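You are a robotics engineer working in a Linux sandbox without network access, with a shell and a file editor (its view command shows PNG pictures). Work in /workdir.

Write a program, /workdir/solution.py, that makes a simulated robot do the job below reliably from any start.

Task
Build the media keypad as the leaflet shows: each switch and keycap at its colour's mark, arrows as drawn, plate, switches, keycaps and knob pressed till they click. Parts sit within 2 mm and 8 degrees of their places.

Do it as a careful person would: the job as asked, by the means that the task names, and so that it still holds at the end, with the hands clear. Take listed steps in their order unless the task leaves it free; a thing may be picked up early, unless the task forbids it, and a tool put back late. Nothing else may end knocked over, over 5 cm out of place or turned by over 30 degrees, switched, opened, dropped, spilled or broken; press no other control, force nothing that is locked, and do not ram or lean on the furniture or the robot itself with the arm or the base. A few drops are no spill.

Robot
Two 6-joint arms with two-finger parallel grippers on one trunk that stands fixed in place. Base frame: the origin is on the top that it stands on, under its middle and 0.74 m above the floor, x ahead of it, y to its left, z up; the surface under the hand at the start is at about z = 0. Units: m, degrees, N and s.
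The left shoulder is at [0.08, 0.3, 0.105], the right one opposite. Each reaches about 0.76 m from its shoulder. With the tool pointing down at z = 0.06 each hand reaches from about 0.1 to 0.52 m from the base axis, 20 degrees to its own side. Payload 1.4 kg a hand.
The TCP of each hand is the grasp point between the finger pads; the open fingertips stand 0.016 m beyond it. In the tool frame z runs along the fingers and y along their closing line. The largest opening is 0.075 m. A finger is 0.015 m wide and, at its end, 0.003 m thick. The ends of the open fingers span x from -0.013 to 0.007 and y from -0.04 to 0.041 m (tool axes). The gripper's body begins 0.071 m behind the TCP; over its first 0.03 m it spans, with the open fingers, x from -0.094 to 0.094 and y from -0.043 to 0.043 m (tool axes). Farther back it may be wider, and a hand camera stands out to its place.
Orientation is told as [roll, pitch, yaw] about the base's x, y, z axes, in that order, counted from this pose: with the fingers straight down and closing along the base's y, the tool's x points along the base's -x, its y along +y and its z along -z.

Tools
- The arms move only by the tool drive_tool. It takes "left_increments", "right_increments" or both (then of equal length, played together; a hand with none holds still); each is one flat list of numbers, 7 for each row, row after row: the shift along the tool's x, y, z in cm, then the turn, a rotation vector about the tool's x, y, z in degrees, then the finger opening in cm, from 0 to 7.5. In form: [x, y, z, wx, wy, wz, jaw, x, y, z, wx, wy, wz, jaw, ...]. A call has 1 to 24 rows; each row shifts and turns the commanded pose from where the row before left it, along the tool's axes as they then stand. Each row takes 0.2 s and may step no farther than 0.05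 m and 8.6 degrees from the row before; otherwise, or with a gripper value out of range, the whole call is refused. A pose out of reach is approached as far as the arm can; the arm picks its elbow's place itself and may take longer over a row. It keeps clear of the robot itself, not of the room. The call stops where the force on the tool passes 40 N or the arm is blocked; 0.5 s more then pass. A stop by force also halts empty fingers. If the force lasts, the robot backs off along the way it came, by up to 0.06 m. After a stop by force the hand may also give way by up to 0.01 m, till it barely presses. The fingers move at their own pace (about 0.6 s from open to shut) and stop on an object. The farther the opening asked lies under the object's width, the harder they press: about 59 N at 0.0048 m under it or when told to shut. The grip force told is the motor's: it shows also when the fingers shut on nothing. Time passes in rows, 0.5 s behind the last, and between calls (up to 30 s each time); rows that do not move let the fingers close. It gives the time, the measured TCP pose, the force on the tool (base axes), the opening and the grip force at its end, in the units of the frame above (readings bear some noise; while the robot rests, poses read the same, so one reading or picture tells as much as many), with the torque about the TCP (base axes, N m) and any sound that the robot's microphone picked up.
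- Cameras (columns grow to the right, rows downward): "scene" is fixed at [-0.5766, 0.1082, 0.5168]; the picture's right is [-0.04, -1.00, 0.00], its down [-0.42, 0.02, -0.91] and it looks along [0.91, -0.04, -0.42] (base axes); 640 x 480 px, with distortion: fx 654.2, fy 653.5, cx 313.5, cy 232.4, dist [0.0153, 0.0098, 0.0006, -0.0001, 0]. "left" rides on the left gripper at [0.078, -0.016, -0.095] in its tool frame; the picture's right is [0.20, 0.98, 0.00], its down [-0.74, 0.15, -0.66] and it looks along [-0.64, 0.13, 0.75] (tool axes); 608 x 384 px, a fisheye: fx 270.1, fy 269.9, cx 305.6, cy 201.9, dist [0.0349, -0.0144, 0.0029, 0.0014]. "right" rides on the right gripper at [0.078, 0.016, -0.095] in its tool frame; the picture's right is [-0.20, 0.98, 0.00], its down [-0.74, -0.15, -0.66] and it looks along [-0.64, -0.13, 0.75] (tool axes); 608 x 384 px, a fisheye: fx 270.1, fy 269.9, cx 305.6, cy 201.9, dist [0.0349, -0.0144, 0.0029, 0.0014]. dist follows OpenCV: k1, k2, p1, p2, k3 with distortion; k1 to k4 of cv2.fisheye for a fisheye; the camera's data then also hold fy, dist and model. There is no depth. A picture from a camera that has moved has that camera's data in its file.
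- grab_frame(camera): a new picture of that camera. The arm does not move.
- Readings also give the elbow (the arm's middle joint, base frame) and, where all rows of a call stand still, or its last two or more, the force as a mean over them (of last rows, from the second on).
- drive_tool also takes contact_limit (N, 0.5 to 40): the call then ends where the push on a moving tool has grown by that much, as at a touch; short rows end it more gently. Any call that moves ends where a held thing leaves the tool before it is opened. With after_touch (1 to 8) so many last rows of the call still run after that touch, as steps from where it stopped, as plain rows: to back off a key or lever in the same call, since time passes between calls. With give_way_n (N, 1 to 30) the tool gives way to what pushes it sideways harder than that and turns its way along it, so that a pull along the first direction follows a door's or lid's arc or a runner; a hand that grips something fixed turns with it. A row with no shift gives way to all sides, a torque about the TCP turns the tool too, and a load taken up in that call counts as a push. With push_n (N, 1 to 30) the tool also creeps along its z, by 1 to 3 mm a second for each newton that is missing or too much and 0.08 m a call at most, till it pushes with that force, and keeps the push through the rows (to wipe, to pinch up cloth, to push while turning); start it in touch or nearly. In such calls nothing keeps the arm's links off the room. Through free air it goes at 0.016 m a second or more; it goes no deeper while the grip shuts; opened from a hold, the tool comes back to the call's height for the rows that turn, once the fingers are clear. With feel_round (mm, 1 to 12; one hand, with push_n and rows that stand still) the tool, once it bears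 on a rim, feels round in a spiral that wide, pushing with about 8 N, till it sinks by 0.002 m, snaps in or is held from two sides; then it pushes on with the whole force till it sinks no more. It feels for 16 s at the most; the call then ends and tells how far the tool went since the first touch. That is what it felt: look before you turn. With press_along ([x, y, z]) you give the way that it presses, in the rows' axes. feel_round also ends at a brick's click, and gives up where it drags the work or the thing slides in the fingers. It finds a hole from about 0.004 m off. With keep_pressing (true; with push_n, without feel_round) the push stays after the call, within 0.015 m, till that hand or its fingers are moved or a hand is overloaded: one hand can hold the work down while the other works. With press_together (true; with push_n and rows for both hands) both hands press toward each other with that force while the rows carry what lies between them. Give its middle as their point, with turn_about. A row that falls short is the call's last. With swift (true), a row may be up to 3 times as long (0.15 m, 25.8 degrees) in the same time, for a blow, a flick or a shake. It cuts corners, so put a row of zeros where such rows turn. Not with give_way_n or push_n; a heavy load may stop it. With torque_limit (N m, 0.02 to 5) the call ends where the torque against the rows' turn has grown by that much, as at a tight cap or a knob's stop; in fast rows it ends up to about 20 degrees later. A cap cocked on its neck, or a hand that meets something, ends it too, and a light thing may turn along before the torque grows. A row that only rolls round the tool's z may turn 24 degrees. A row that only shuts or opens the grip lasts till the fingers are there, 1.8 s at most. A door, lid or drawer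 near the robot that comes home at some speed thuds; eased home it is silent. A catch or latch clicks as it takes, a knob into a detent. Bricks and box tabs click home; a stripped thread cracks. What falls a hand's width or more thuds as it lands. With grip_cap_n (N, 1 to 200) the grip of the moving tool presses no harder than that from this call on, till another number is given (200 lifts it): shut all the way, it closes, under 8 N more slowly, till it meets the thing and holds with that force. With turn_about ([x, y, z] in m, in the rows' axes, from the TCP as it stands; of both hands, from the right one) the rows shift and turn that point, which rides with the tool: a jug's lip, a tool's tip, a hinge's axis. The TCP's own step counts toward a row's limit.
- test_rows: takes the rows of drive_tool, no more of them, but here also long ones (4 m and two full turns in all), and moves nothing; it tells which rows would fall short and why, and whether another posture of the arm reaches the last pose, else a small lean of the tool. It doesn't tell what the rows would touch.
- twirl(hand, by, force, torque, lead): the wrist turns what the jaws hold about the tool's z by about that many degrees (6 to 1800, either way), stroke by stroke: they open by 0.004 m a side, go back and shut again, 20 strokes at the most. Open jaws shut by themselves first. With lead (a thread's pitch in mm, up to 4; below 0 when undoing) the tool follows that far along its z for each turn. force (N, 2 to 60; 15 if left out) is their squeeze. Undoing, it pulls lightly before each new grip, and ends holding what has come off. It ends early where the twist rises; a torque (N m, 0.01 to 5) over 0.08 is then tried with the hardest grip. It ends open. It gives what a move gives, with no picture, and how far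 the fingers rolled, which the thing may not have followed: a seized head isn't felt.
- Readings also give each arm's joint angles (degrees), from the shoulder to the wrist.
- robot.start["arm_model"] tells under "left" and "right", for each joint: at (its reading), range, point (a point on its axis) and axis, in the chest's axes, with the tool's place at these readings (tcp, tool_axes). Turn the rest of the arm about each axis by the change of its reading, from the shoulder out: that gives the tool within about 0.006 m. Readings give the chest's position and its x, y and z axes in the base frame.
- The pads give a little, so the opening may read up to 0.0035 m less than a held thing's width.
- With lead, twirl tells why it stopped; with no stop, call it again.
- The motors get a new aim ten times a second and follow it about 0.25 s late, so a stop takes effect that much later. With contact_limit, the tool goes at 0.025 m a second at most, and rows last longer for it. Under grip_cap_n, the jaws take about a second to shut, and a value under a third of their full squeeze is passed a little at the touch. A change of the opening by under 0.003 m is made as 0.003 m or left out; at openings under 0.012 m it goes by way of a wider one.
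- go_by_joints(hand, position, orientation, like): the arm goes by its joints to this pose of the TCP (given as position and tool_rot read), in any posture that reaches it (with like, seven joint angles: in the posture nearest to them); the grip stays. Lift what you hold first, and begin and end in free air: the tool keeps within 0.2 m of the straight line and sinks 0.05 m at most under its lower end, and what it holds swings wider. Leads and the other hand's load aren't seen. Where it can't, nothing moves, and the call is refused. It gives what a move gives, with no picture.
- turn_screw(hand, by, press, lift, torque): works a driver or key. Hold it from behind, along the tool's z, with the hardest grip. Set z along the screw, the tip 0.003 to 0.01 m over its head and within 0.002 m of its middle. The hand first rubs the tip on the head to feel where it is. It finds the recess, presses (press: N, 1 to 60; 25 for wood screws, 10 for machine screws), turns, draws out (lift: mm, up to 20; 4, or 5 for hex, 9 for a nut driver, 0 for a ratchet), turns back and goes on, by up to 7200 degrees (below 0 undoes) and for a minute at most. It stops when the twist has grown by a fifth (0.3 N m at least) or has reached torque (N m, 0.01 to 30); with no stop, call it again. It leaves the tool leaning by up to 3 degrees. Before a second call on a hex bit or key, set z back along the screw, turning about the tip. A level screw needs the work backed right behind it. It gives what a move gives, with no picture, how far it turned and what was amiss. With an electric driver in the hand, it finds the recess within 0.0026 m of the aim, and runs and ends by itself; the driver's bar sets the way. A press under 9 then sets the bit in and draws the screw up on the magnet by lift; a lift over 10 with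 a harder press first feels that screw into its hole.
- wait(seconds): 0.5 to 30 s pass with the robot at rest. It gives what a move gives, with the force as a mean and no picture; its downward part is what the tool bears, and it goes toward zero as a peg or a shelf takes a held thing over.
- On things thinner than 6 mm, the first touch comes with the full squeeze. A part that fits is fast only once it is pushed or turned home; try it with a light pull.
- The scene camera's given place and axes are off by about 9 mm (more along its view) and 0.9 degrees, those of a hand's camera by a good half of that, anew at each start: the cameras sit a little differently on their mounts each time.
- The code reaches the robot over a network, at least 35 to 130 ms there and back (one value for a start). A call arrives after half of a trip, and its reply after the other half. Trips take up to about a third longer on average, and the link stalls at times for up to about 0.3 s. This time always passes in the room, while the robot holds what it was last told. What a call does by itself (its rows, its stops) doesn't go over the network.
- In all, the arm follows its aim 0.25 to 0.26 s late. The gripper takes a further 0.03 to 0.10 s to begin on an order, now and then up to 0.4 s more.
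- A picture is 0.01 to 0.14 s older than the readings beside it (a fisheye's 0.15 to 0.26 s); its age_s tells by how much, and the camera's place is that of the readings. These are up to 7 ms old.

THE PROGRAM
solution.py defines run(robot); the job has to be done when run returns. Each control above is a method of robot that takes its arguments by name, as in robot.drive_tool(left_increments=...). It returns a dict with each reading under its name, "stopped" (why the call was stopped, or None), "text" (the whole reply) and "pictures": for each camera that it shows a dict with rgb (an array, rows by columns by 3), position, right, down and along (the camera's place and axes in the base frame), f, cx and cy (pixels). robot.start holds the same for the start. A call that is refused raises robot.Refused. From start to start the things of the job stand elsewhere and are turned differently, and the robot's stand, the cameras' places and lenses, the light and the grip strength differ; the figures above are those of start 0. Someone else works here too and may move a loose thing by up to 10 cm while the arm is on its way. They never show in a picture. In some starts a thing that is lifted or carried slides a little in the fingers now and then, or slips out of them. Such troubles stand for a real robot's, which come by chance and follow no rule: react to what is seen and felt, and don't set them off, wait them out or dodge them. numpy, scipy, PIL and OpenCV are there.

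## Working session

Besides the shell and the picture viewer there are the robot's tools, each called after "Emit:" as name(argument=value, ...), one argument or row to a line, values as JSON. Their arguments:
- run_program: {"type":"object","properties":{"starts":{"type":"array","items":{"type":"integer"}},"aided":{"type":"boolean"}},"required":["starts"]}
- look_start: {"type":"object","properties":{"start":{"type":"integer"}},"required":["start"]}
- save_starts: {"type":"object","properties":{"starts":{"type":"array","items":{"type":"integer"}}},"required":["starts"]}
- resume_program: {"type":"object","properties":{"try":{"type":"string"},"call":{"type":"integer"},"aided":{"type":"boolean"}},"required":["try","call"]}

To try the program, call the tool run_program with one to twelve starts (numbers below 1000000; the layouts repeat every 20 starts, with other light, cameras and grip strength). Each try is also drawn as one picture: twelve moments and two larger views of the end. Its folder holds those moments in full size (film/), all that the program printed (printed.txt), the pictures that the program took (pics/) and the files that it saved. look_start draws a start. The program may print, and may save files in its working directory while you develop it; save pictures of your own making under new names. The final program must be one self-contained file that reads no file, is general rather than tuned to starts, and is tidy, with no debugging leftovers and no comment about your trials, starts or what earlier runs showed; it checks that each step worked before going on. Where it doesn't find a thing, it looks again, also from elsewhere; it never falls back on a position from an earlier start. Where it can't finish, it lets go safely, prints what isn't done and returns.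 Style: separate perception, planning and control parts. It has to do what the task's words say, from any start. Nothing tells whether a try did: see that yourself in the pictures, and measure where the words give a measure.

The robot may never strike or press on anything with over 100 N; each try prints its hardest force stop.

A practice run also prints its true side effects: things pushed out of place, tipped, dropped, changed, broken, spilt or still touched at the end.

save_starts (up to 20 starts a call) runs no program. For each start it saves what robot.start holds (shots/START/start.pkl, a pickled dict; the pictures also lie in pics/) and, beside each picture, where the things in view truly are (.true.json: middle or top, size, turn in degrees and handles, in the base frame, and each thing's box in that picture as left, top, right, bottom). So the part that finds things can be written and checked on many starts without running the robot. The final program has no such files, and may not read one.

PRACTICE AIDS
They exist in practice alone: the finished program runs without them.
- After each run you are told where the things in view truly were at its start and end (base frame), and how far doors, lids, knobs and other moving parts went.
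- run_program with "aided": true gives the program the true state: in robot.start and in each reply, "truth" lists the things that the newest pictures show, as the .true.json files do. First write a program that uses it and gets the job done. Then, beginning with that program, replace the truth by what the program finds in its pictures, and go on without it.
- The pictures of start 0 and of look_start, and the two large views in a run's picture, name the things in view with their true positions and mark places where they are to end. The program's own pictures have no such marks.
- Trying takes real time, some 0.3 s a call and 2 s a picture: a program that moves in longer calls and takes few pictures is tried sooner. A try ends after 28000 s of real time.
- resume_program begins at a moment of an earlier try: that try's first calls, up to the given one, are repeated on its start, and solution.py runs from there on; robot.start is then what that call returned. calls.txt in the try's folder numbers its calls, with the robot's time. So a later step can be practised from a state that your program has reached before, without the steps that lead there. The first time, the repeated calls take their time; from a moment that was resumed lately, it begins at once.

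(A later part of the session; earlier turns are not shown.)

Emit:
run_program(
  starts=[180,182,193,197,198],
  aided=true,
)

```text
start 180: the program ran to its end; ended at 1093 s after 745 calls; force stops 0; side effects: none; picture: runs/042_start180/film.png
truly, at the start (base frame, m): keypad case middle [0.371, 0.094, 0.012], turned -58.0 degrees; circuit board middle [0.298, 0.303, 0.01], turned -109.0 degrees; switch plate middle [0.521, 0.183, 0.016], turned -116.0 degrees; red key switch middle [0.372, -0.048, 0.009], turned 75.0 degrees; yellow key switch middle [0.336, 0.007, 0.009], turned -16.0 degrees; green key switch middle [0.2, -0.087, 0.009], turned -148.0 degrees; blue key switch middle [0.293, -0.009, 0.009], turned -56.0 degrees; purple key switch middle [0.156, 0.024, 0.009], turned 88.0 degrees; red keycap middle [0.139, 0.121, 0.006], turned -179.0 degrees; yellow keycap middle [0.035, 0.092, 0.006], turned -155.0 degrees; green keycap middle [0.213, 0.157, 0.006], turned -26.0 degrees; blue keycap middle [0.171, -0.167, 0.006], turned 175.0 degrees; purple keycap middle [0.202, 0.06, 0.006], turned -126.0 degrees; volume knob middle [0.278, 0.076, 0.008], turned -132.0 degrees; board rest middle [0.473, 0.297, 0.007], turned -153.0 degrees; computer mouse middle [0.272, -0.421, 0.019], turned -120.0 degrees
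truly, at the end (base frame, m): keypad case middle [0.371, 0.094, 0.012], turned -58.0 degrees; circuit board middle [0.371, 0.094, 0.025], turned -58.0 degrees; switch plate middle [0.566, 0.175, 0.002], turned -116.0 degrees; red key switch middle [0.372, -0.048, 0.009], turned 75.0 degrees; yellow key switch middle [0.336, 0.007, 0.009], turned -16.0 degrees; green key switch middle [0.2, -0.087, 0.009], turned -148.0 degrees; blue key switch middle [0.293, -0.009, 0.009], turned -56.0 degrees; purple key switch middle [0.156, 0.024, 0.009], turned 88.0 degrees; red keycap middle [0.139, 0.121, 0.006], turned -179.0 degrees; yellow keycap middle [0.035, 0.092, 0.006], turned -155.0 degrees; green keycap middle [0.213, 0.157, 0.006], turned -26.0 degrees; blue keycap middle [0.171, -0.167, 0.006], turned 175.0 degrees; purple keycap middle [0.202, 0.06, 0.006], turned -126.0 degrees; volume knob middle [0.278, 0.076, 0.008], turned -132.0 degrees; computer mouse middle [0.272, -0.421, 0.019], turned -120.0 degrees; switch holder middle [0.162, -0.05, 0.004], turned -135.0 degrees
Not finished: the switch plate is not to be found; the switch plate is not mounted.
cpu 108 calls 746

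start 182: the program ran to its end; ended at 269 s after 198 calls; force stops 0; side effects: none; picture: runs/042_start182/film.png
truly, at the start (base frame, m): keypad case middle [0.318, 0.135, 0.012], turned -65.0 degrees; circuit board middle [0.336, 0.31, 0.012], turned 143.0 degrees; switch plate middle [0.504, 0.28, 0.016], turned -135.0 degrees; red key switch middle [0.22, -0.182, 0.009], turned -47.0 degrees; yellow key switch middle [0.19, 0.129, 0.009], turned 38.0 degrees; green key switch middle [0.104, -0.149, 0.009], turned -38.0 degrees; blue key switch middle [0.137, 0.055, 0.009], turned 112.0 degrees; purple key switch middle [0.306, 0.026, 0.009], turned 98.0 degrees; red keycap middle [0.156, 0.193, 0.006], turned 26.0 degrees; yellow keycap middle [0.168, 0.022, 0.006], turned -165.0 degrees; green keycap middle [0.127, 0.258, 0.006], turned 11.0 degrees; blue keycap middle [0.015, -0.137, 0.006], turned -109.0 degrees; purple keycap middle [0.067, -0.031, 0.006], turned -131.0 degrees; volume knob middle [0.268, -0.078, 0.008], turned -50.0 degrees; board rest middle [0.428, 0.339, 0.007], turned -105.0 degrees; plate rest middle [0.504, 0.28, 0.007], turned -135.0 degrees
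truly, at the end (base frame, m): keypad case middle [0.318, 0.135, 0.012], turned -65.0 degrees; circuit board middle [0.318, 0.135, 0.025], turned -65.0 degrees; switch plate middle [0.318, 0.135, 0.019], turned -65.0 degrees; red key switch middle [0.22, -0.182, 0.009], turned -47.0 degrees; yellow key switch middle [0.19, 0.129, 0.009], turned 38.0 degrees; green key switch middle [0.104, -0.149, 0.009], turned -38.0 degrees; blue key switch middle [0.137, 0.055, 0.009], turned 112.0 degrees; purple key switch middle [0.306, 0.026, 0.009], turned 98.0 degrees; red keycap middle [0.156, 0.193, 0.006], turned 26.0 degrees; yellow keycap middle [0.168, 0.022, 0.006], turned -165.0 degrees; green keycap middle [0.127, 0.258, 0.006], turned 11.0 degrees; blue keycap middle [0.015, -0.137, 0.006], turned -109.0 degrees; purple keycap middle [0.067, -0.031, 0.006], turned -131.0 degrees; volume knob middle [0.268, -0.078, 0.008], turned -50.0 degrees; computer mouse middle [0.272, -0.421, 0.019], turned -120.0 degrees; board rest middle [0.428, 0.339, 0.007], turned -105.0 degrees
The keypad is built.
cpu 27 calls 199

start 193: the program ran to its end; ended at 837 s after 499 calls; force stops 0; side effects: none; picture: runs/042_start193/film.png
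truly, at the start (base frame, m): keypad case middle [0.361, 0.101, 0.012], turned 105.0 degrees; circuit board middle [0.307, 0.351, 0.02], turned -18.0 degrees; switch plate middle [0.53, 0.216, 0.016], turned -111.0 degrees; red key switch middle [0.219, -0.082, 0.009], turned 66.0 degrees; yellow key switch middle [0.227, 0.096, 0.009], turned -82.0 degrees; green key switch middle [0.125, -0.063, 0.008], turned -7.0 degrees; blue key switch middle [0.27, -0.104, 0.009], turned 48.0 degrees; purple key switch middle [0.205, -0.002, 0.014], turned -136.0 degrees; red keycap middle [0.213, 0.165, 0.006], turned -36.0 degrees; yellow keycap middle [0.1, -0.077, 0.006], turned -132.0 degrees; green keycap middle [0.158, 0.099, 0.006], turned 179.0 degrees; blue keycap middle [0.097, 0.003, 0.006], turned -88.0 degrees; purple keycap middle [0.084, 0.145, 0.006], turned -122.0 degrees; volume knob middle [0.328, -0.045, 0.008], turned 166.0 degrees; board rest middle [0.37, 0.358, 0.007], turned -127.0 degrees; plate rest middle [0.53, 0.216, 0.007], turned -111.0 degrees
truly, at the end (base frame, m): keypad case middle [0.361, 0.101, 0.012], turned 105.0 degrees; circuit board middle [0.36, 0.101, 0.025], turned 105.0 degrees; switch plate middle [0.576, 0.201, 0.002], turned -112.0 degrees; red key switch middle [0.219, -0.082, 0.009], turned 66.0 degrees; yellow key switch middle [0.227, 0.096, 0.009], turned -82.0 degrees; green key switch middle [0.125, -0.063, 0.008], turned -7.0 degrees; blue key switch middle [0.27, -0.104, 0.009], turned 48.0 degrees; purple key switch middle [0.205, -0.002, 0.014], turned -136.0 degrees; red keycap middle [0.213, 0.165, 0.006], turned -36.0 degrees; yellow keycap middle [0.1, -0.077, 0.006], turned -132.0 degrees; green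 keycap middle [0.158, 0.099, 0.006], turned 179.0 degrees; blue keycap middle [0.097, 0.003, 0.006], turned -88.0 degrees; purple keycap middle [0.084, 0.145, 0.006], turned -122.0 degrees; volume knob middle [0.328, -0.045, 0.008], turned 166.0 degrees; computer mouse middle [0.307, -0.386, 0.019], turned -120.0 degrees; board rest middle [0.37, 0.358, 0.007], turned -127.0 degrees
Not finished: the switch plate is not to be found; the switch plate is not mounted.
cpu 91 calls 500

start 197: the program ran to its end; ended at 257 s after 202 calls; force stops 0; side effects: none; picture: runs/042_start197/film.png
truly, at the start (base frame, m): keypad case middle [0.427, 0.112, 0.012], turned 92.0 degrees; circuit board middle [0.115, 0.019, 0.018], turned 107.0 degrees; switch plate middle [0.362, 0.341, 0.016], turned -62.0 degrees; red key switch middle [0.411, -0.169, 0.009], turned 84.0 degrees; yellow key switch middle [0.275, 0.15, 0.009], turned -98.0 degrees; green key switch middle [0.369, -0.196, 0.009], turned -33.0 degrees; blue key switch middle [0.364, 0.05, 0.009], turned 165.0 degrees; purple key switch middle [0.366, 0.002, 0.009], turned 97.0 degrees; yellow keycap middle [0.358, -0.129, 0.006], turned 17.0 degrees; green keycap middle [0.301, 0.116, 0.006], turned 93.0 degrees; blue keycap middle [0.203, -0.203, 0.006], turned -88.0 degrees; purple keycap middle [0.193, -0.065, 0.006], turned -154.0 degrees; volume knob middle [0.422, -0.038, 0.008], turned 105.0 degrees; plate rest middle [0.362, 0.341, 0.007], turned -62.0 degrees; leaflet middle [0.579, 0.194, 0.133], turned -93.0 degrees; board rest middle [0.23, 0.359, 0.007], turned -90.0 degrees
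truly, at the end (base frame, m): keypad case middle [0.427, 0.113, 0.012], turned 92.0 degrees; circuit board middle [0.427, 0.113, 0.025], turned 92.0 degrees; switch plate middle [0.427, 0.113, 0.019], turned 91.0 degrees; red key switch middle [0.411, -0.169, 0.009], turned 84.0 degrees; yellow key switch middle [0.275, 0.15, 0.009], turned -98.0 degrees; green key switch middle [0.369, -0.196, 0.009], turned -33.0 degrees; blue key switch middle [0.364, 0.05, 0.009], turned 165.0 degrees; purple key switch middle [0.366, 0.002, 0.009], turned 97.0 degrees; red keycap middle [0.106, -0.013, 0.006], turned 113.0 degrees; yellow keycap middle [0.358, -0.129, 0.006], turned 17.0 degrees; green keycap middle [0.301, 0.116, 0.006], turned 93.0 degrees; blue keycap middle [0.203, -0.203, 0.006], turned -88.0 degrees; purple keycap middle [0.193, -0.065, 0.006], turned -154.0 degrees; volume knob middle [0.422, -0.038, 0.008], turned 105.0 degrees; board rest middle [0.23, 0.359, 0.007], turned -90.0 degrees; plate rest middle [0.362, 0.341, 0.007], turned -62.0 degrees
The keypad is built.
cpu 20 calls 203

start 198: the program ran to its end; ended at 298 s after 210 calls; force stops 0; side effects: none; picture: runs/042_start198/film.png
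truly, at the start (base frame, m): keypad case middle [0.318, 0.272, 0.012], turned -166.0 degrees; circuit board middle [0.153, 0.466, 0.013], turned -20.0 degrees; switch plate middle [0.339, 0.474, 0.016], turned -91.0 degrees; red key switch middle [0.451, 0.01, 0.009], turned -80.0 degrees; yellow key switch middle [0.374, 0.154, 0.009], turned -7.0 degrees; green key switch middle [0.389, -0.006, 0.009], turned -130.0 degrees; blue key switch middle [0.335, 0.189, 0.009], turned -39.0 degrees; purple key switch middle [0.356, 0.104, 0.009], turned -109.0 degrees; red keycap middle [0.238, 0.094, 0.006], turned -78.0 degrees; yellow keycap middle [0.157, 0.023, 0.006], turned -77.0 degrees; blue keycap middle [0.306, -0.106, 0.006], turned -52.0 degrees; purple keycap middle [0.201, 0.031, 0.006], turned -94.0 degrees; volume knob middle [0.429, 0.188, 0.008], turned 170.0 degrees; leaflet middle [0.611, 0.258, 0.133], turned -90.0 degrees; plate rest middle [0.339, 0.474, 0.007], turned -91.0 degrees; board rest middle [0.194, 0.44, 0.007], turned -101.0 degrees
truly, at the end (base frame, m): keypad case middle [0.318, 0.272, 0.012], turned -166.0 degrees; circuit board middle [0.317, 0.273, 0.025], turned -166.0 degrees; switch plate middle [0.318, 0.272, 0.019], turned -166.0 degrees; red key switch middle [0.451, 0.01, 0.009], turned -80.0 degrees; yellow key switch middle [0.374, 0.154, 0.009], turned -7.0 degrees; green key switch middle [0.389, -0.006, 0.009], turned -130.0 degrees; blue key switch middle [0.335, 0.189, 0.009], turned -39.0 degrees; purple key switch middle [0.356, 0.104, 0.009], turned -109.0 degrees; red keycap middle [0.238, 0.094, 0.006], turned -78.0 degrees; yellow keycap middle [0.157, 0.023, 0.006], turned -77.0 degrees; blue keycap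 middle [0.306, -0.106, 0.006], turned -52.0 degrees; purple keycap middle [0.201, 0.031, 0.006], turned -94.0 degrees; volume knob middle [0.429, 0.188, 0.008], turned 170.0 degrees; board rest middle [0.194, 0.44, 0.007], turned -101.0 degrees; plate rest middle [0.339, 0.474, 0.007], turned -91.0 degrees; switch holder middle [0.3, 0.029, 0.004], turned -90.0 degrees
The keypad is built.
cpu 26 calls 211
```

```bash
cd /workdir; cp dev/solution_036.py solution.py; ls runs | tail -20; wc -l src/*
```

```text
039_start221
040_start174
040_start175
040_start176
040_start180
040_start181
040_start183
040_start185
040_start187
041_start176
041_start180
041_start182
041_start187
041_start191
041_start194
042_start180
042_start182
042_start193
042_start197
042_start198
   194 src/a_geometry.py
   251 src/b_shapes.py
   225 src/c_view.py
   297 src/d_belief.py
   565 src/e_sight.py
   332 src/f_plan.py
   155 src/h_control.py
   410 src/i_job.py
  2429 total
```

```bash
cd /workdir; grep -n -i -E "nip|GRIP|HITCH|again|finish" runs/042_start180/notes.txt | cut -c1-260 | head -50; echo ------; grep -n -i -E "nip|GRIP|HITCH|again|finish" runs/042_start193/notes.txt | cut -c1-260 | head -50; cat dev/test_roll.py
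```

```text
40:[63 96] GRIP circuit board 10.9 [-0.71 -0.21  0.13]
84:[111 153] GRIP switch plate 51.2 [ 0.17 -0.46 -0.14]
96:[120 162] nip switch plate left 23.42 75.0 tilt 29.02 skew 30.0 lean 15.35 [inf inf inf inf inf inf inf inf inf inf 23.]
104:[139 183] HITCH the hand does not get down to the switch plate
105:[139 183] nip switch plate left 25.05 75.0 tilt 28.86 skew -30.0 lean 15.38 [inf inf inf inf inf inf inf inf inf inf 25.]
111:[159 208] HITCH the hand does not get down to the switch plate
112:[159 208] nip switch plate left 22.98 75.0 tilt 28.91 skew -30.0 lean 45.3 [inf inf inf inf inf inf inf inf inf inf 23.]
118:[178 228] HITCH the hand does not get down to the switch plate
119:[178 228] nip switch plate left 26.38 75.0 tilt 28.73 skew 30.0 lean 15.25 [inf inf inf inf inf inf inf inf inf inf 26.]
127:[198 252] HITCH the hand does not get down to the switch plate
128:[198 252] nip switch plate left 33.33 75.0 tilt 28.49 skew -30.0 lean 15.32 [inf inf inf inf inf inf inf inf inf inf 33.]
135:[218 276] HITCH the hand does not get down to the switch plate
136:[218 276] nip switch plate left 31.03 75.0 tilt 28.68 skew -30.0 lean 45.18 [inf inf inf inf inf inf inf inf inf inf 31.]
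142:[237 296] HITCH the hand does not get down to the switch plate
143:[237 296] nip switch plate left 38.66 75.0 tilt 28.19 skew 30.0 lean 15.3 [ inf  inf  inf  inf  inf  inf  inf  inf  inf 157.  39.]
151:[257 321] HITCH the hand does not get down to the switch plate
152:[257 321] nip switch plate left 45.57 75.0 tilt 28.1 skew -30.0 lean 15.3 [inf inf inf inf inf inf inf inf inf 58. 46.]
159:[277 346] HITCH the hand does not get down to the switch plate
160:[277 346] nip switch plate left 43.12 75.0 tilt 28.26 skew -30.0 lean 45.13 [ inf  inf  inf  inf  inf  inf  inf  inf  inf 157.  43.]
165:[296 365] HITCH the hand does not get down to the switch plate
166:[296 365] nip switch plate left 54.01 75.0 tilt 28.09 skew 30.0 lean 15.29 [inf inf inf inf inf inf inf inf inf 58. 54.]
174:[316 390] HITCH the hand does not get down to the switch plate
175:[316 390] nip switch plate left 61.0 75.0 tilt 27.9 skew -30.0 lean 15.34 [inf inf inf inf inf inf inf inf inf 76. 61.]
181:[335 413] HITCH the hand does not get down to the switch plate
182:[335 413] nip switch plate left 58.57 75.0 tilt 27.89 skew -30.0 lean 45.21 [inf inf inf inf inf inf inf inf inf 76. 59.]
187:[354 433] HITCH the hand does not get down to the switch plate
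188:[354 433] nip switch plate left 73.57 75.0 tilt 27.86 skew 30.0 lean 15.3 [inf inf inf inf inf inf inf inf inf 76. 74.]
196:[374 458] HITCH the hand does not get down to the switch plate
197:[374 458] nip switch plate left 80.52 75.0 tilt 27.7 skew -30.0 lean 15.36 [inf inf inf inf inf inf inf inf inf 99. 81.]
199:[374 458] HITCH there is no way to bring the switch plate to its place
238:[396 493] nip switch plate left 23.61 75.0 tilt 27.7 skew 24.0 lean 30.04 [inf inf inf inf inf inf inf inf inf 24. 27.]
247:[415 514] GRIP switch plate 4.3 [ 3.88 -0.49  6.52]
248:[417 517] HITCH the fingers did not close on the switch plate as they should
------
39:[63 101] GRIP circuit board 10.7 [-0.44 -0.71 -0.14]
69:[115 162] GRIP switch plate 51.0 [0.24 0.77 0.26]
77:[124 171] nip switch plate left 17.19 75.0 tilt 24.56 skew 24.0 lean 14.8 [ inf  inf  inf  inf  inf  inf  inf  inf  inf  17. 109.]
86:[145 199] GRIP switch plate 4.2 [-0.84  1.39  3.32]
87:[147 201] HITCH the fingers did not close on the switch plate as they should

_pick=Job.pick; DONE=[]
def pick(self,leg,part):
    if part.name!='switch plate' or DONE: return _pick(self,leg,part)
    before=part.pose
    _pick(self,leg,part)
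    if not part.holder: return
    DONE.append(1); arm=leg.arm
    rng=np.random.default_rng(int(abs(before[0,3])*7)%1000)
    side=np.sign(before[:2,1]@(before[:2,3]-arm.chain.foot[:2]))*(1 if rng.random()<0.85 else -1)
    change=shift(rng.uniform(-8,8),side*rng.uniform(17,27))@turn(Z,rng.uniform(-6,6))
    def over(h): return shift(z=h)@before@change@inverse(part.frame)
    self.line(arm,over(15)); self.line(arm,over(1.5))
    arm.set_jaws(75); note('DROPPED',change[:2,3])
    part.pass_to(None,spread(5,5))
    arm.line(raised(arm.pose,HOVER)); self.look(arm,[part]); note('AFTER',part.frame is not None and tilt(part.pose),tr(part.name))
    if part.frame is not None and rng.random()<0.5: part.forget()
Job.pick=pick
def build(self):
    for arm in self.arms:
        self.sight.overlook(arm, arm.view)
        self.draw_in(arm)
    self.sight.leaflet.locate()
    self.look_round()
    del self.parts[3:]
    for part in self.parts[1:3]: self.mount(part)
_build=Job.build
def build(self):
    everything=self.parts; self.parts=everything[:3]; _build(self)
Job.build=build

_mount=Job.mount
def mount(self,part):
    import io
    with contextlib.redirect_stdout(io.StringIO()): _mount(self,part)
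Job.mount=mount
```

```bash
cd /workdir; cat src/f_plan.py
```

```text
# ======================================================================================
# Planning
# ======================================================================================

HOVER = 40.0
SPARE = 14.0        # by how much the fingers open wider than what they are to take
STOPOVER = 18.0     # the cost of setting a part down and taking it anew
TOO_COSTLY = 150.0
BERTH = 25.0        # the extra room round the pole where a place is free to choose


def rise(tools):
    """The way up for a tool that keeps its pads in their planes."""
    closing = tools[..., :3, 1]
    return unit(Z - closing * closing[..., 2:])


def raised(tools, height):
    tools = tools.copy()
    tools[..., :3, 3] += height * rise(tools)
    return tools


def widened(image, radius):
    size = 2 * round(radius / Ground.CELL) + 1
    return cv2.dilate(image, cv2.getStructuringElement(cv2.MORPH_ELLIPSE, (size, size)))


class Room:
    """What a plan has to keep clear of: the table, the known parts, clutter and the leaflet."""

    CLUTTER = 18

    def __init__(self, ground, leaflet, parts, berth):
        self.ground, self.leaflet, self.berth = ground, leaflet, berth
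        self.tops = np.zeros(ground.SHAPE, np.float32)
        solids = [apply(part.pose, solid.vertices) for part in parts for solid in part.solids]
        for points in sorted(solids, key=lambda points: points[:, 2].max()):
            cv2.fillConvexPoly(self.tops, cv2.convexHull(np.int32(ground.cells(points)[::-1]).T), points[:, 2].max())
        heights = np.maximum(self.tops, self.CLUTTER * np.float32(ground.labels == Ground.CLUTTER))
        self.near, self.wide = widened(heights, 4), widened(heights, 12)

    def crowding(self, tools, opening, load, moving):
        """Cost of each tool pose. A hand on its way needs more room than one that is placed, its body more than its tips."""
        probes = hand_probes(opening)
        points, body = apply(tools, np.vstack([probes, load])), np.flatnonzero(probes[:, 2] < -40)
        cells = self.ground.cells(points)

        def sunk(tops, among=slice(None)):
            return (tops[cells] - points[..., 2])[..., among].max(-1)

        intrusion = self.leaflet.intrusion(points).max(-1)
        cost = 0.5 * (intrusion + 25).clip(0) + 60 * ramp(intrusion, -3, 15) + 100 * ramp(sunk(self.tops), 0, 2)
        if moving:
            return cost + (sunk(self.wide) + 22).clip(0)
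        cost += 5 * ramp(sunk(self.near), 0, 4) + 1.5 * ramp(sunk(self.wide), 0, 8)
        return cost + 20 * ramp(sunk(self.near, body), 0, 4)

    def is_clear(self, places, part, margin):
        """Whether a part would have the table to itself at each of these places."""
        heights = self.wide if margin > 4 else self.near
        return heights[self.ground.cells(apply(places, part.contour()))].max(1, initial=0) == 0

    def cost(self, arm, joints, opening, moving=False, load=np.zeros((0, 3))):
        """Cost of each posture, from the joints' limits, the robot itself and the room."""
        margin = arm.chain.margin(joints)
        costs = np.where(margin > 1, (10 - margin).clip(0) ** 2 / 20, np.inf)
        able = margin > 1
        centres, radii = hand_balls(opening, arm.chain.sign)
        centres, radii = np.vstack([centres, load]), np.r_[radii, np.zeros(len(load))]
        clearance = arm.chain.clearance(joints[able], centres, radii, self.berth)
        crowding = self.crowding(arm.tools_at(joints[able]), opening, load, moving)
        stretched = (75 - joints[able, 2]).clip(0) / 14
        costs[able] += (20 - clearance).clip(0) ** 2 / 18 + crowding + (not moving) * stretched ** 2
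        return costs


@dataclass
class Leg:
    """One carry: the arm, the tool's pose on the part, and where the part goes."""

    arm: Hand
    grasp: np.ndarray
    width: float
    place: np.ndarray
    seat: np.ndarray    # the part's pose in the keypad; none where it is only set down on the way
    spare: float = SPARE

    def has_slid(self, part):
        """Whether the held part sits so differently by now that the carry has to be planned anew."""
        return max(gap(inverse(self.grasp), part.frame)) > 5.5


class Planner:
    """Chooses routes, points of view and grasps, and shuns those that have failed."""

    def __init__(self, arms, sight):
        self.arms, self.sight = arms, sight
        self.failures = []
        self.random = np.random.default_rng(1)

    def room(self, without=None, berth=0):
        lying = [part for part in self.sight.known() if part is not without and not part.holder]
        return Room(self.sight.ground, self.sight.leaflet, lying, berth)

    def _load(self, arm):
        held = self.sight.held_by(arm)
        return apply(held.frame, held.contour()) if held else np.zeros((0, 3))

    def crowding(self, arm):
        """How much too near to things the hand is for setting out."""
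        return self.room().crowding(arm.pose, arm.opening, self._load(arm), True)

    def shun(self, arm, tool):
        self.failures.append((arm, tool))

    def forgive(self):
        self.failures = []

    def _shunning(self, arm, tools):
        counts = np.zeros(len(tools))
        for failed, tool in self.failures:
            alike = (tools[:, :3, :3] * tool[:3, :3]).sum((1, 2)) > 1 + 2 * np.cos(20 * DEG)
            counts += (failed is arm) * alike * (np.linalg.norm(tools[:, :3, 3] - tool[:3, 3], axis=1) < 25)
        return counts * (5 + 2 * counts)

    def _bent(self, room, arm, start, goal):
        """The straight way between two postures, bent as far as needed but never swung outward, with its worst cost."""
        load, usual, best = self._load(arm), np.array([10, 10, 12, 10, 10, 20]), np.zeros((2, 6))
        low, high = arm.chain.LOW + 1.5, arm.chain.HIGH - 1.5
        low[0] = min(start[0], goal[0]) - 2
        shares = (1 - np.cos(np.linspace(0, np.pi, 25)))[:, None] / 2
        straight = start + shares * (goal - start)
        bows = np.sin(np.pi * shares).clip(0) ** 0.7 * np.c_[np.ones(25), 1 - 2 * shares]
        ends = room.cost(arm, straight[[0, -1]], arm.opening, True, load).clip(0, 500)
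        excused = (ends * ramp(np.c_[shares, 1 - shares], 0.2, 0)).max(1)
        for scale in (1, 1, 0.5, 1.5, 0.7, 0.3) * 3:
            steps = scale * self.random.standard_normal((40, 2, 6)) * self.random.uniform(0, 1.4, (40, 2, 1))
            bends = np.vstack([[best, 0.7 * best], best + steps]).clip(-3, 3)
            paths = np.clip(straight + bows @ (bends * usual), low, high)
            costs = room.cost(arm, paths.reshape(-1, 6), arm.opening, True, load).reshape(len(paths), -1)
            excess = (costs - excused).clip(0, 500)
            choice = ((excess + excess ** 2 / 4).sum(1) + 4 * (bends ** 2).sum((1, 2))).argmin()
            best = bends[choice]
            if excess[choice].max() < 4:
                break
        return paths[choice, 2::2], excess[choice].max()

    def route(self, arm, goal, berth):
        """Joint angles on the way to a goal. Where the direct way is barred, the hand is drawn in on the way."""
        room, start, options = self.room(berth=berth), arm.joints, []
        first, last = (np.r_[joints[0], Chain.PARKED[1:5], joints[5]] for joints in (start, goal))
        for stations in ((start, goal), (start, first, goal), (start, last, goal), (start, first, last, goal)):
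            paths, costs = zip(*(self._bent(room, arm, *ends) for ends in zip(stations, stations[1:])))
            options.append((max(costs) + len(stations), np.vstack(paths)))
            if max(costs) < 6:
                break
        note('route', arm.side, goal, 'costs', np.array([option[0] for option in options]))
        return min(options, key=lambda option: option[0])[1]

    def outlook(self, arm, joints, wander):
        """A posture for a survey near the given one, drawn in as far as it takes to stay well off the leaflet."""
        shares = np.linspace(0, 1, 6)
        joints = joints + wander * self.random.uniform((0, -4, 0, -8, -10, -18), (10, 0, 4, 0, 10, 18))
        postures = joints + shares[:, None] * np.minimum(joints[1] + 20, 30) * np.array([0, -1, 0.9, 0.1, 0, 0])
        nearness = self.sight.leaflet.intrusion(apply(arm.tools_at(postures), hand_probes(75))).max(1) + 80
        return postures[(self.room().cost(arm, postures, 75, True) + 0.2 * nearness.clip(0) + 3 * shares).argmin()]

    def _viewing(self, room, arm, tools, points):
        """Cost of looking at some points from each tool pose."""
        costs = room.cost(arm, arm.joints_for(tools), arm.opening, True, self._load(arm))
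        return costs + 15 * (1 - self.sight.visible(arm, tools, points)) + (tilt(-tools) / 20) ** 2

    def best_view(self, arm, tools, part):
        """The tool pose among these that is easiest to reach and shows the most of a part."""
        return tools[self._viewing(self.room(), arm, np.array(tools), apply(part.pose, part.contour())).argmin()]

    def handiest(self, tools, active):
        """The arm and the tool pose among these that are best for pressing down with shut fingers."""
        room, tools = self.room(), np.array(tools)
        costs = np.array([room.cost(arm, arm.joints_for(tools), 0) + self._shunning(arm, tools)
                          + (tilt(-tools) / 10) ** 2 + 3 * (arm is not active) for arm in self.arms])
        arm, tool = np.unravel_index(costs.argmin(), costs.shape)
        return self.arms[arm], tools[tool]

    def lead(self, part, visited):
        """The most promising point at which to look for a part, given those looked at already, or None."""
        sight, tone = self.sight, part.design.tone
        tones, area = (COLOURS, 90) if tone == "white" else ([tone], 7000 if part.large else 300)
        blobs = [blob for blob in sight.sightings if blob.tone in tones
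                 and abs(np.log(blob.area / area)) < 1.9 and not sight.leaflet.hides(blob.eye, blob.ray)]
        points = np.array([blob.at(10) for blob in blobs]).reshape(-1, 3)
        near = 70 if part.large else 25
        backing = (np.linalg.norm(points[:, None] - points, axis=-1) < near).sum(1).clip(0, 4)
        shadows = 3 * (tone == "black" and not part.large)
        leads = [(blob.distance / 200 + abs(np.log(blob.area / area)) + shadows - count / 2, point)
                 for blob, point, count in zip(blobs, points, backing)]
        if part.last_seen is not None:
            around = ring(85, 10, *part.last_seen[:2], 5)
            leads += [(1.5, np.r_[part.last_seen[:2], 10]), *((4, point) for point in around[sight.outside(around) < 30])]
        visits = [sum(np.linalg.norm(point - before) < near for before in visited) for _, point in leads]
        leads = [(cost + sight.outside(point) / 100 + 3 * count, point)
                 for (cost, point), count in zip(leads, visits) if sight.leaflet.intrusion(point) < 0]
        cost, point = min(leads, key=lambda lead: lead[0], default=(np.inf, None))
        return point if cost < 6.5 else None

    def viewpoint(self, point, large, active):
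        """An arm and a tool pose from which a part at a point would show well, or None."""
        distance, radius = (235, 85) if large else (170, 25)
        around = np.vstack([point, *(ring(size, point[2], *point[:2], 8) for size in (radius / 2, radius))])
        axes = np.array([turn(Z, yaw) @ pose(rotation=POINTING_DOWN) @ turn(Y, pitch) @ turn(X, lean)
                         for yaw in range(0, 360, 30) for pitch in (-20, 0, 20, 40) for lean in (-25, 0, 25)])
        gazes = unit(np.array([(-0.34, 0, 0.94), (-0.5, 0, 0.87), (-0.35, 0.45, 0.82), (-0.35, -0.45, 0.82)]))
        slant = np.arccos(-gazes @ axes[:, 2, :3].T).ravel() / DEG
        room, options = self.room(), []
        for arm, other in zip(self.arms, self.arms[::-1]):
            tools = np.vstack([pose(point) @ axes @ pose(-arm.seat[:3, 3] - distance * gaze) for gaze in gazes])
            costs = self._viewing(room, arm, tools, around) + self._shunning(arm, tools) + ((slant - 20) / 15) ** 2
            costs += 2 * (arm is not active) + 25 * bool(self.sight.held_by(other))
            options.append((costs.min(), arm, tools[costs.argmin()]))
        cost, arm, tool = min(options, key=lambda option: option[0])
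        note('viewpoint', point, arm.side, cost)
        return (arm, tool) if cost < TOO_COSTLY / 3 else None

    def _holding(self, room, places, grasps, widths, spare, upright):
        """Cost of holding a part at each place, for each arm and each grasp. Narrow grasps are the safer ones."""
        tools = np.array(places)[:, None] @ grasps
        lean = tilt(-tools)
        able = lean < 55
        costs = np.full((len(places), len(self.arms), len(grasps)), np.inf)
        for index, arm in enumerate(self.arms):
            there, above = (room.cost(arm, arm.joints_for(raised(tools[able], height)), min(widths) + spare)
                            for height in (0, HOVER))
            costs[:, index][able] = (np.maximum(there, above) + self._shunning(arm, tools[able])
                                     + upright * (lean[able] / 15) ** 2)
        return (costs + widths - min(widths)).reshape(len(places), -1)

    def _stopovers(self, room, part, rest):
        """Poses on bare table at which a part may be set down."""
        spots = self.sight.bare_spots(room, 24, 60 if part.large else 25)
        places = np.array([shift(*spot) @ turn(Z, yaw) @ rest for spot in spots for yaw in range(0, 360, 30)]).reshape(-1, 4, 4)
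        return places[room.is_clear(places, part, 12)]

    def riddance(self, part):
        """The carry that sets a held part down as it is, or None."""
        room, arm, grasp = self.room(berth=BERTH), part.holder, inverse(part.frame)
        lying = pose(rotation=part.pose[:3, :3])
        places = self._stopovers(room, part, shift(z=-apply(lying, part.points)[:, 2].min()) @ lying)
        costs = room.cost(arm, arm.joints_for(places @ grasp), arm.opening + 10) + self._shunning(arm, places @ grasp)
        costs += np.linalg.norm(places[:, :3, 3] - part.pose[:3, 3], axis=1) / 100
        return Leg(arm, grasp, arm.opening + 2, places[costs.argmin()], None) if (costs < TOO_COSTLY).any() else None

    def _rescue(self, room, part, worth):
        """A pinch from above on whatever a hemmed-in part turns to the fingers, if one costs less than it is worth."""
        options = []
        for yaw in range(0, 360, 15):
            points = apply(turn(Z, -yaw) @ part.pose, part.points)
            middle, width = (points.min(0) + points.max(0)) / 2, np.ptp(points[:, 1])
            ways = np.array(list(itertools.product((0, -3, 3, -6, 6), range(-30, 31, 15))))
            grasps = np.array([inverse(part.pose) @ turn(Z, yaw) @ pose(middle + (aside, 0, -2.5), POINTING_DOWN)
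                               @ turn(Y, pitch) @ shift(*-TIP) for aside, pitch in ways])
            costs = self._holding(room, [part.pose], grasps, np.full(len(ways), width), SPARE, 0.5).reshape(2, -1)
            costs += np.abs(ways[:, 0]) / 2 + width / 4
            arm, grasp = np.unravel_index(costs.argmin(), costs.shape)
            options.append((costs.min(), Leg(self.arms[arm], grasps[grasp], width, part.pose, None)))
        cost, leg = min(options, key=lambda option: option[0])
        note('rescue', part.name, leg.arm.side, cost, worth, leg.width)
        return leg if cost < worth else None

    def _nip(self, room, part, worth):
        """A shallow grasp on a long part that leans on the table with one edge, if one costs less than it is worth.

        The fingers barely open and go down to the table. Where the hand cannot lean along, it takes the part askew.
        """
        options, lying, middle = [], part.grounded(), shift(*part.design.grip)
        square, widths = map(np.array, zip(*part.design.grasps()))
        opening = widths[0] + 6
        for skew in range(-30, 31, 6):
            tools = lying @ middle @ turn(X, skew) @ inverse(middle) @ square
            drop = widths[0] / 2 * abs(np.sin(skew * DEG))
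            dips = -apply(tools, hand_probes(opening))[..., 2].min(1) / rise(tools)[:, 2].clip(0.5)
            lifts = (dips + drop).clip(0, 2.5)
            grasps = inverse(lying) @ raised(tools, lifts[:, None] - drop)
            costs = self._holding(room, [lying], grasps, widths, 6, 0.5).reshape(2, -1) + 3 * lifts + abs(skew) / 2
            arm, grasp = np.unravel_index(costs.argmin(), costs.shape)
            width = widths[0] * np.cos(skew * DEG) + 1
            options.append((costs.min(), Leg(self.arms[arm], grasps[grasp], width, part.pose, None, opening - width)))
        cost, leg = min(options, key=lambda option: option[0])
        note('nip', part.name, leg.arm.side, cost, worth, 'tilt', tilt(part.pose), 'skew', np.arcsin(leg.grasp[2, 1]) / DEG, 'lean', tilt(-part.pose @ leg.grasp), np.round([o[0] for o in options]))
        return leg if cost < worth else None

    def leg(self, part, keypad):
        """The first carry of the cheapest way to bring a part to its seat; none for a long part that is held askew."""
        if part.holder and part.large and abs(part.frame[1, 2]) > np.sin(9 * DEG):
            return None
        design, room = part.design, self.room(without=part)
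        grasps, widths = map(list, zip(*design.grasps()))
        if part.holder:
            grasps, widths = grasps + [inverse(part.frame)], widths + [max(widths[0], part.holder.opening + 1)]
        grasps = np.array(grasps)
        if part.holder:
            start = np.full((len(self.arms), len(grasps)), np.inf)
            start[self.arms.index(part.holder), -1] = 0
        else:
            start = self._holding(room, [part.grounded()], grasps, widths, SPARE, 0.5)
            last_resort = self._nip if part.large else self._rescue
            rescue = start.min() > 2 * STOPOVER and last_resort(room, part, min(start.min() - STOPOVER, TOO_COSTLY / 2))
            if rescue:
                return rescue
        seats = [self.sight.seat(part) @ turn(Z, yaw) for yaw in design.turns]
        places = [keypad.pose @ seat for seat in seats]
        by_corners = np.tile(np.array(widths) > widths[0] + 3, len(self.arms))
        upright = 1.3 if part.large else 6
        to_go = seated = self._holding(room, places, grasps, widths, 8, upright) + TOO_COSTLY * by_corners
        there, room.berth = seated[:0], BERTH
        for index, rest in enumerate(design.resting(design.tips)[:1 if part.large else None]):
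            worth = STOPOVER * (2.5 if index else 1)
            stops = self._stopovers(room, part, rest) if (start.ravel() + to_go).min() > worth else []
            if len(stops):
                places, seats = places + list(stops), seats + [None] * len(stops)
                there = np.vstack([there, self._holding(room, stops, grasps, widths, SPARE, 0.5)])
                for _ in range(2):
                    to_go = np.vstack([seated, there + STOPOVER + (there + to_go.min(0)).min(1, keepdims=True)])
        totals = start.ravel() + to_go
        place, choice = np.unravel_index(totals.argmin(), totals.shape)
        arm, grasp = divmod(choice, len(grasps))
        note('leg', part.name, self.arms[arm].side, 'cost', totals.min(), start.ravel()[choice], 'tilt', tilt(-grasps[grasp]), 'to', places[place][:3, 3], 'SEAT' if seats[place] is not None else 'STOPOVER')
        if totals.min() < TOO_COSTLY:
            return Leg(self.arms[arm], grasps[grasp], widths[grasp], places[place], seats[place])
        return None
```

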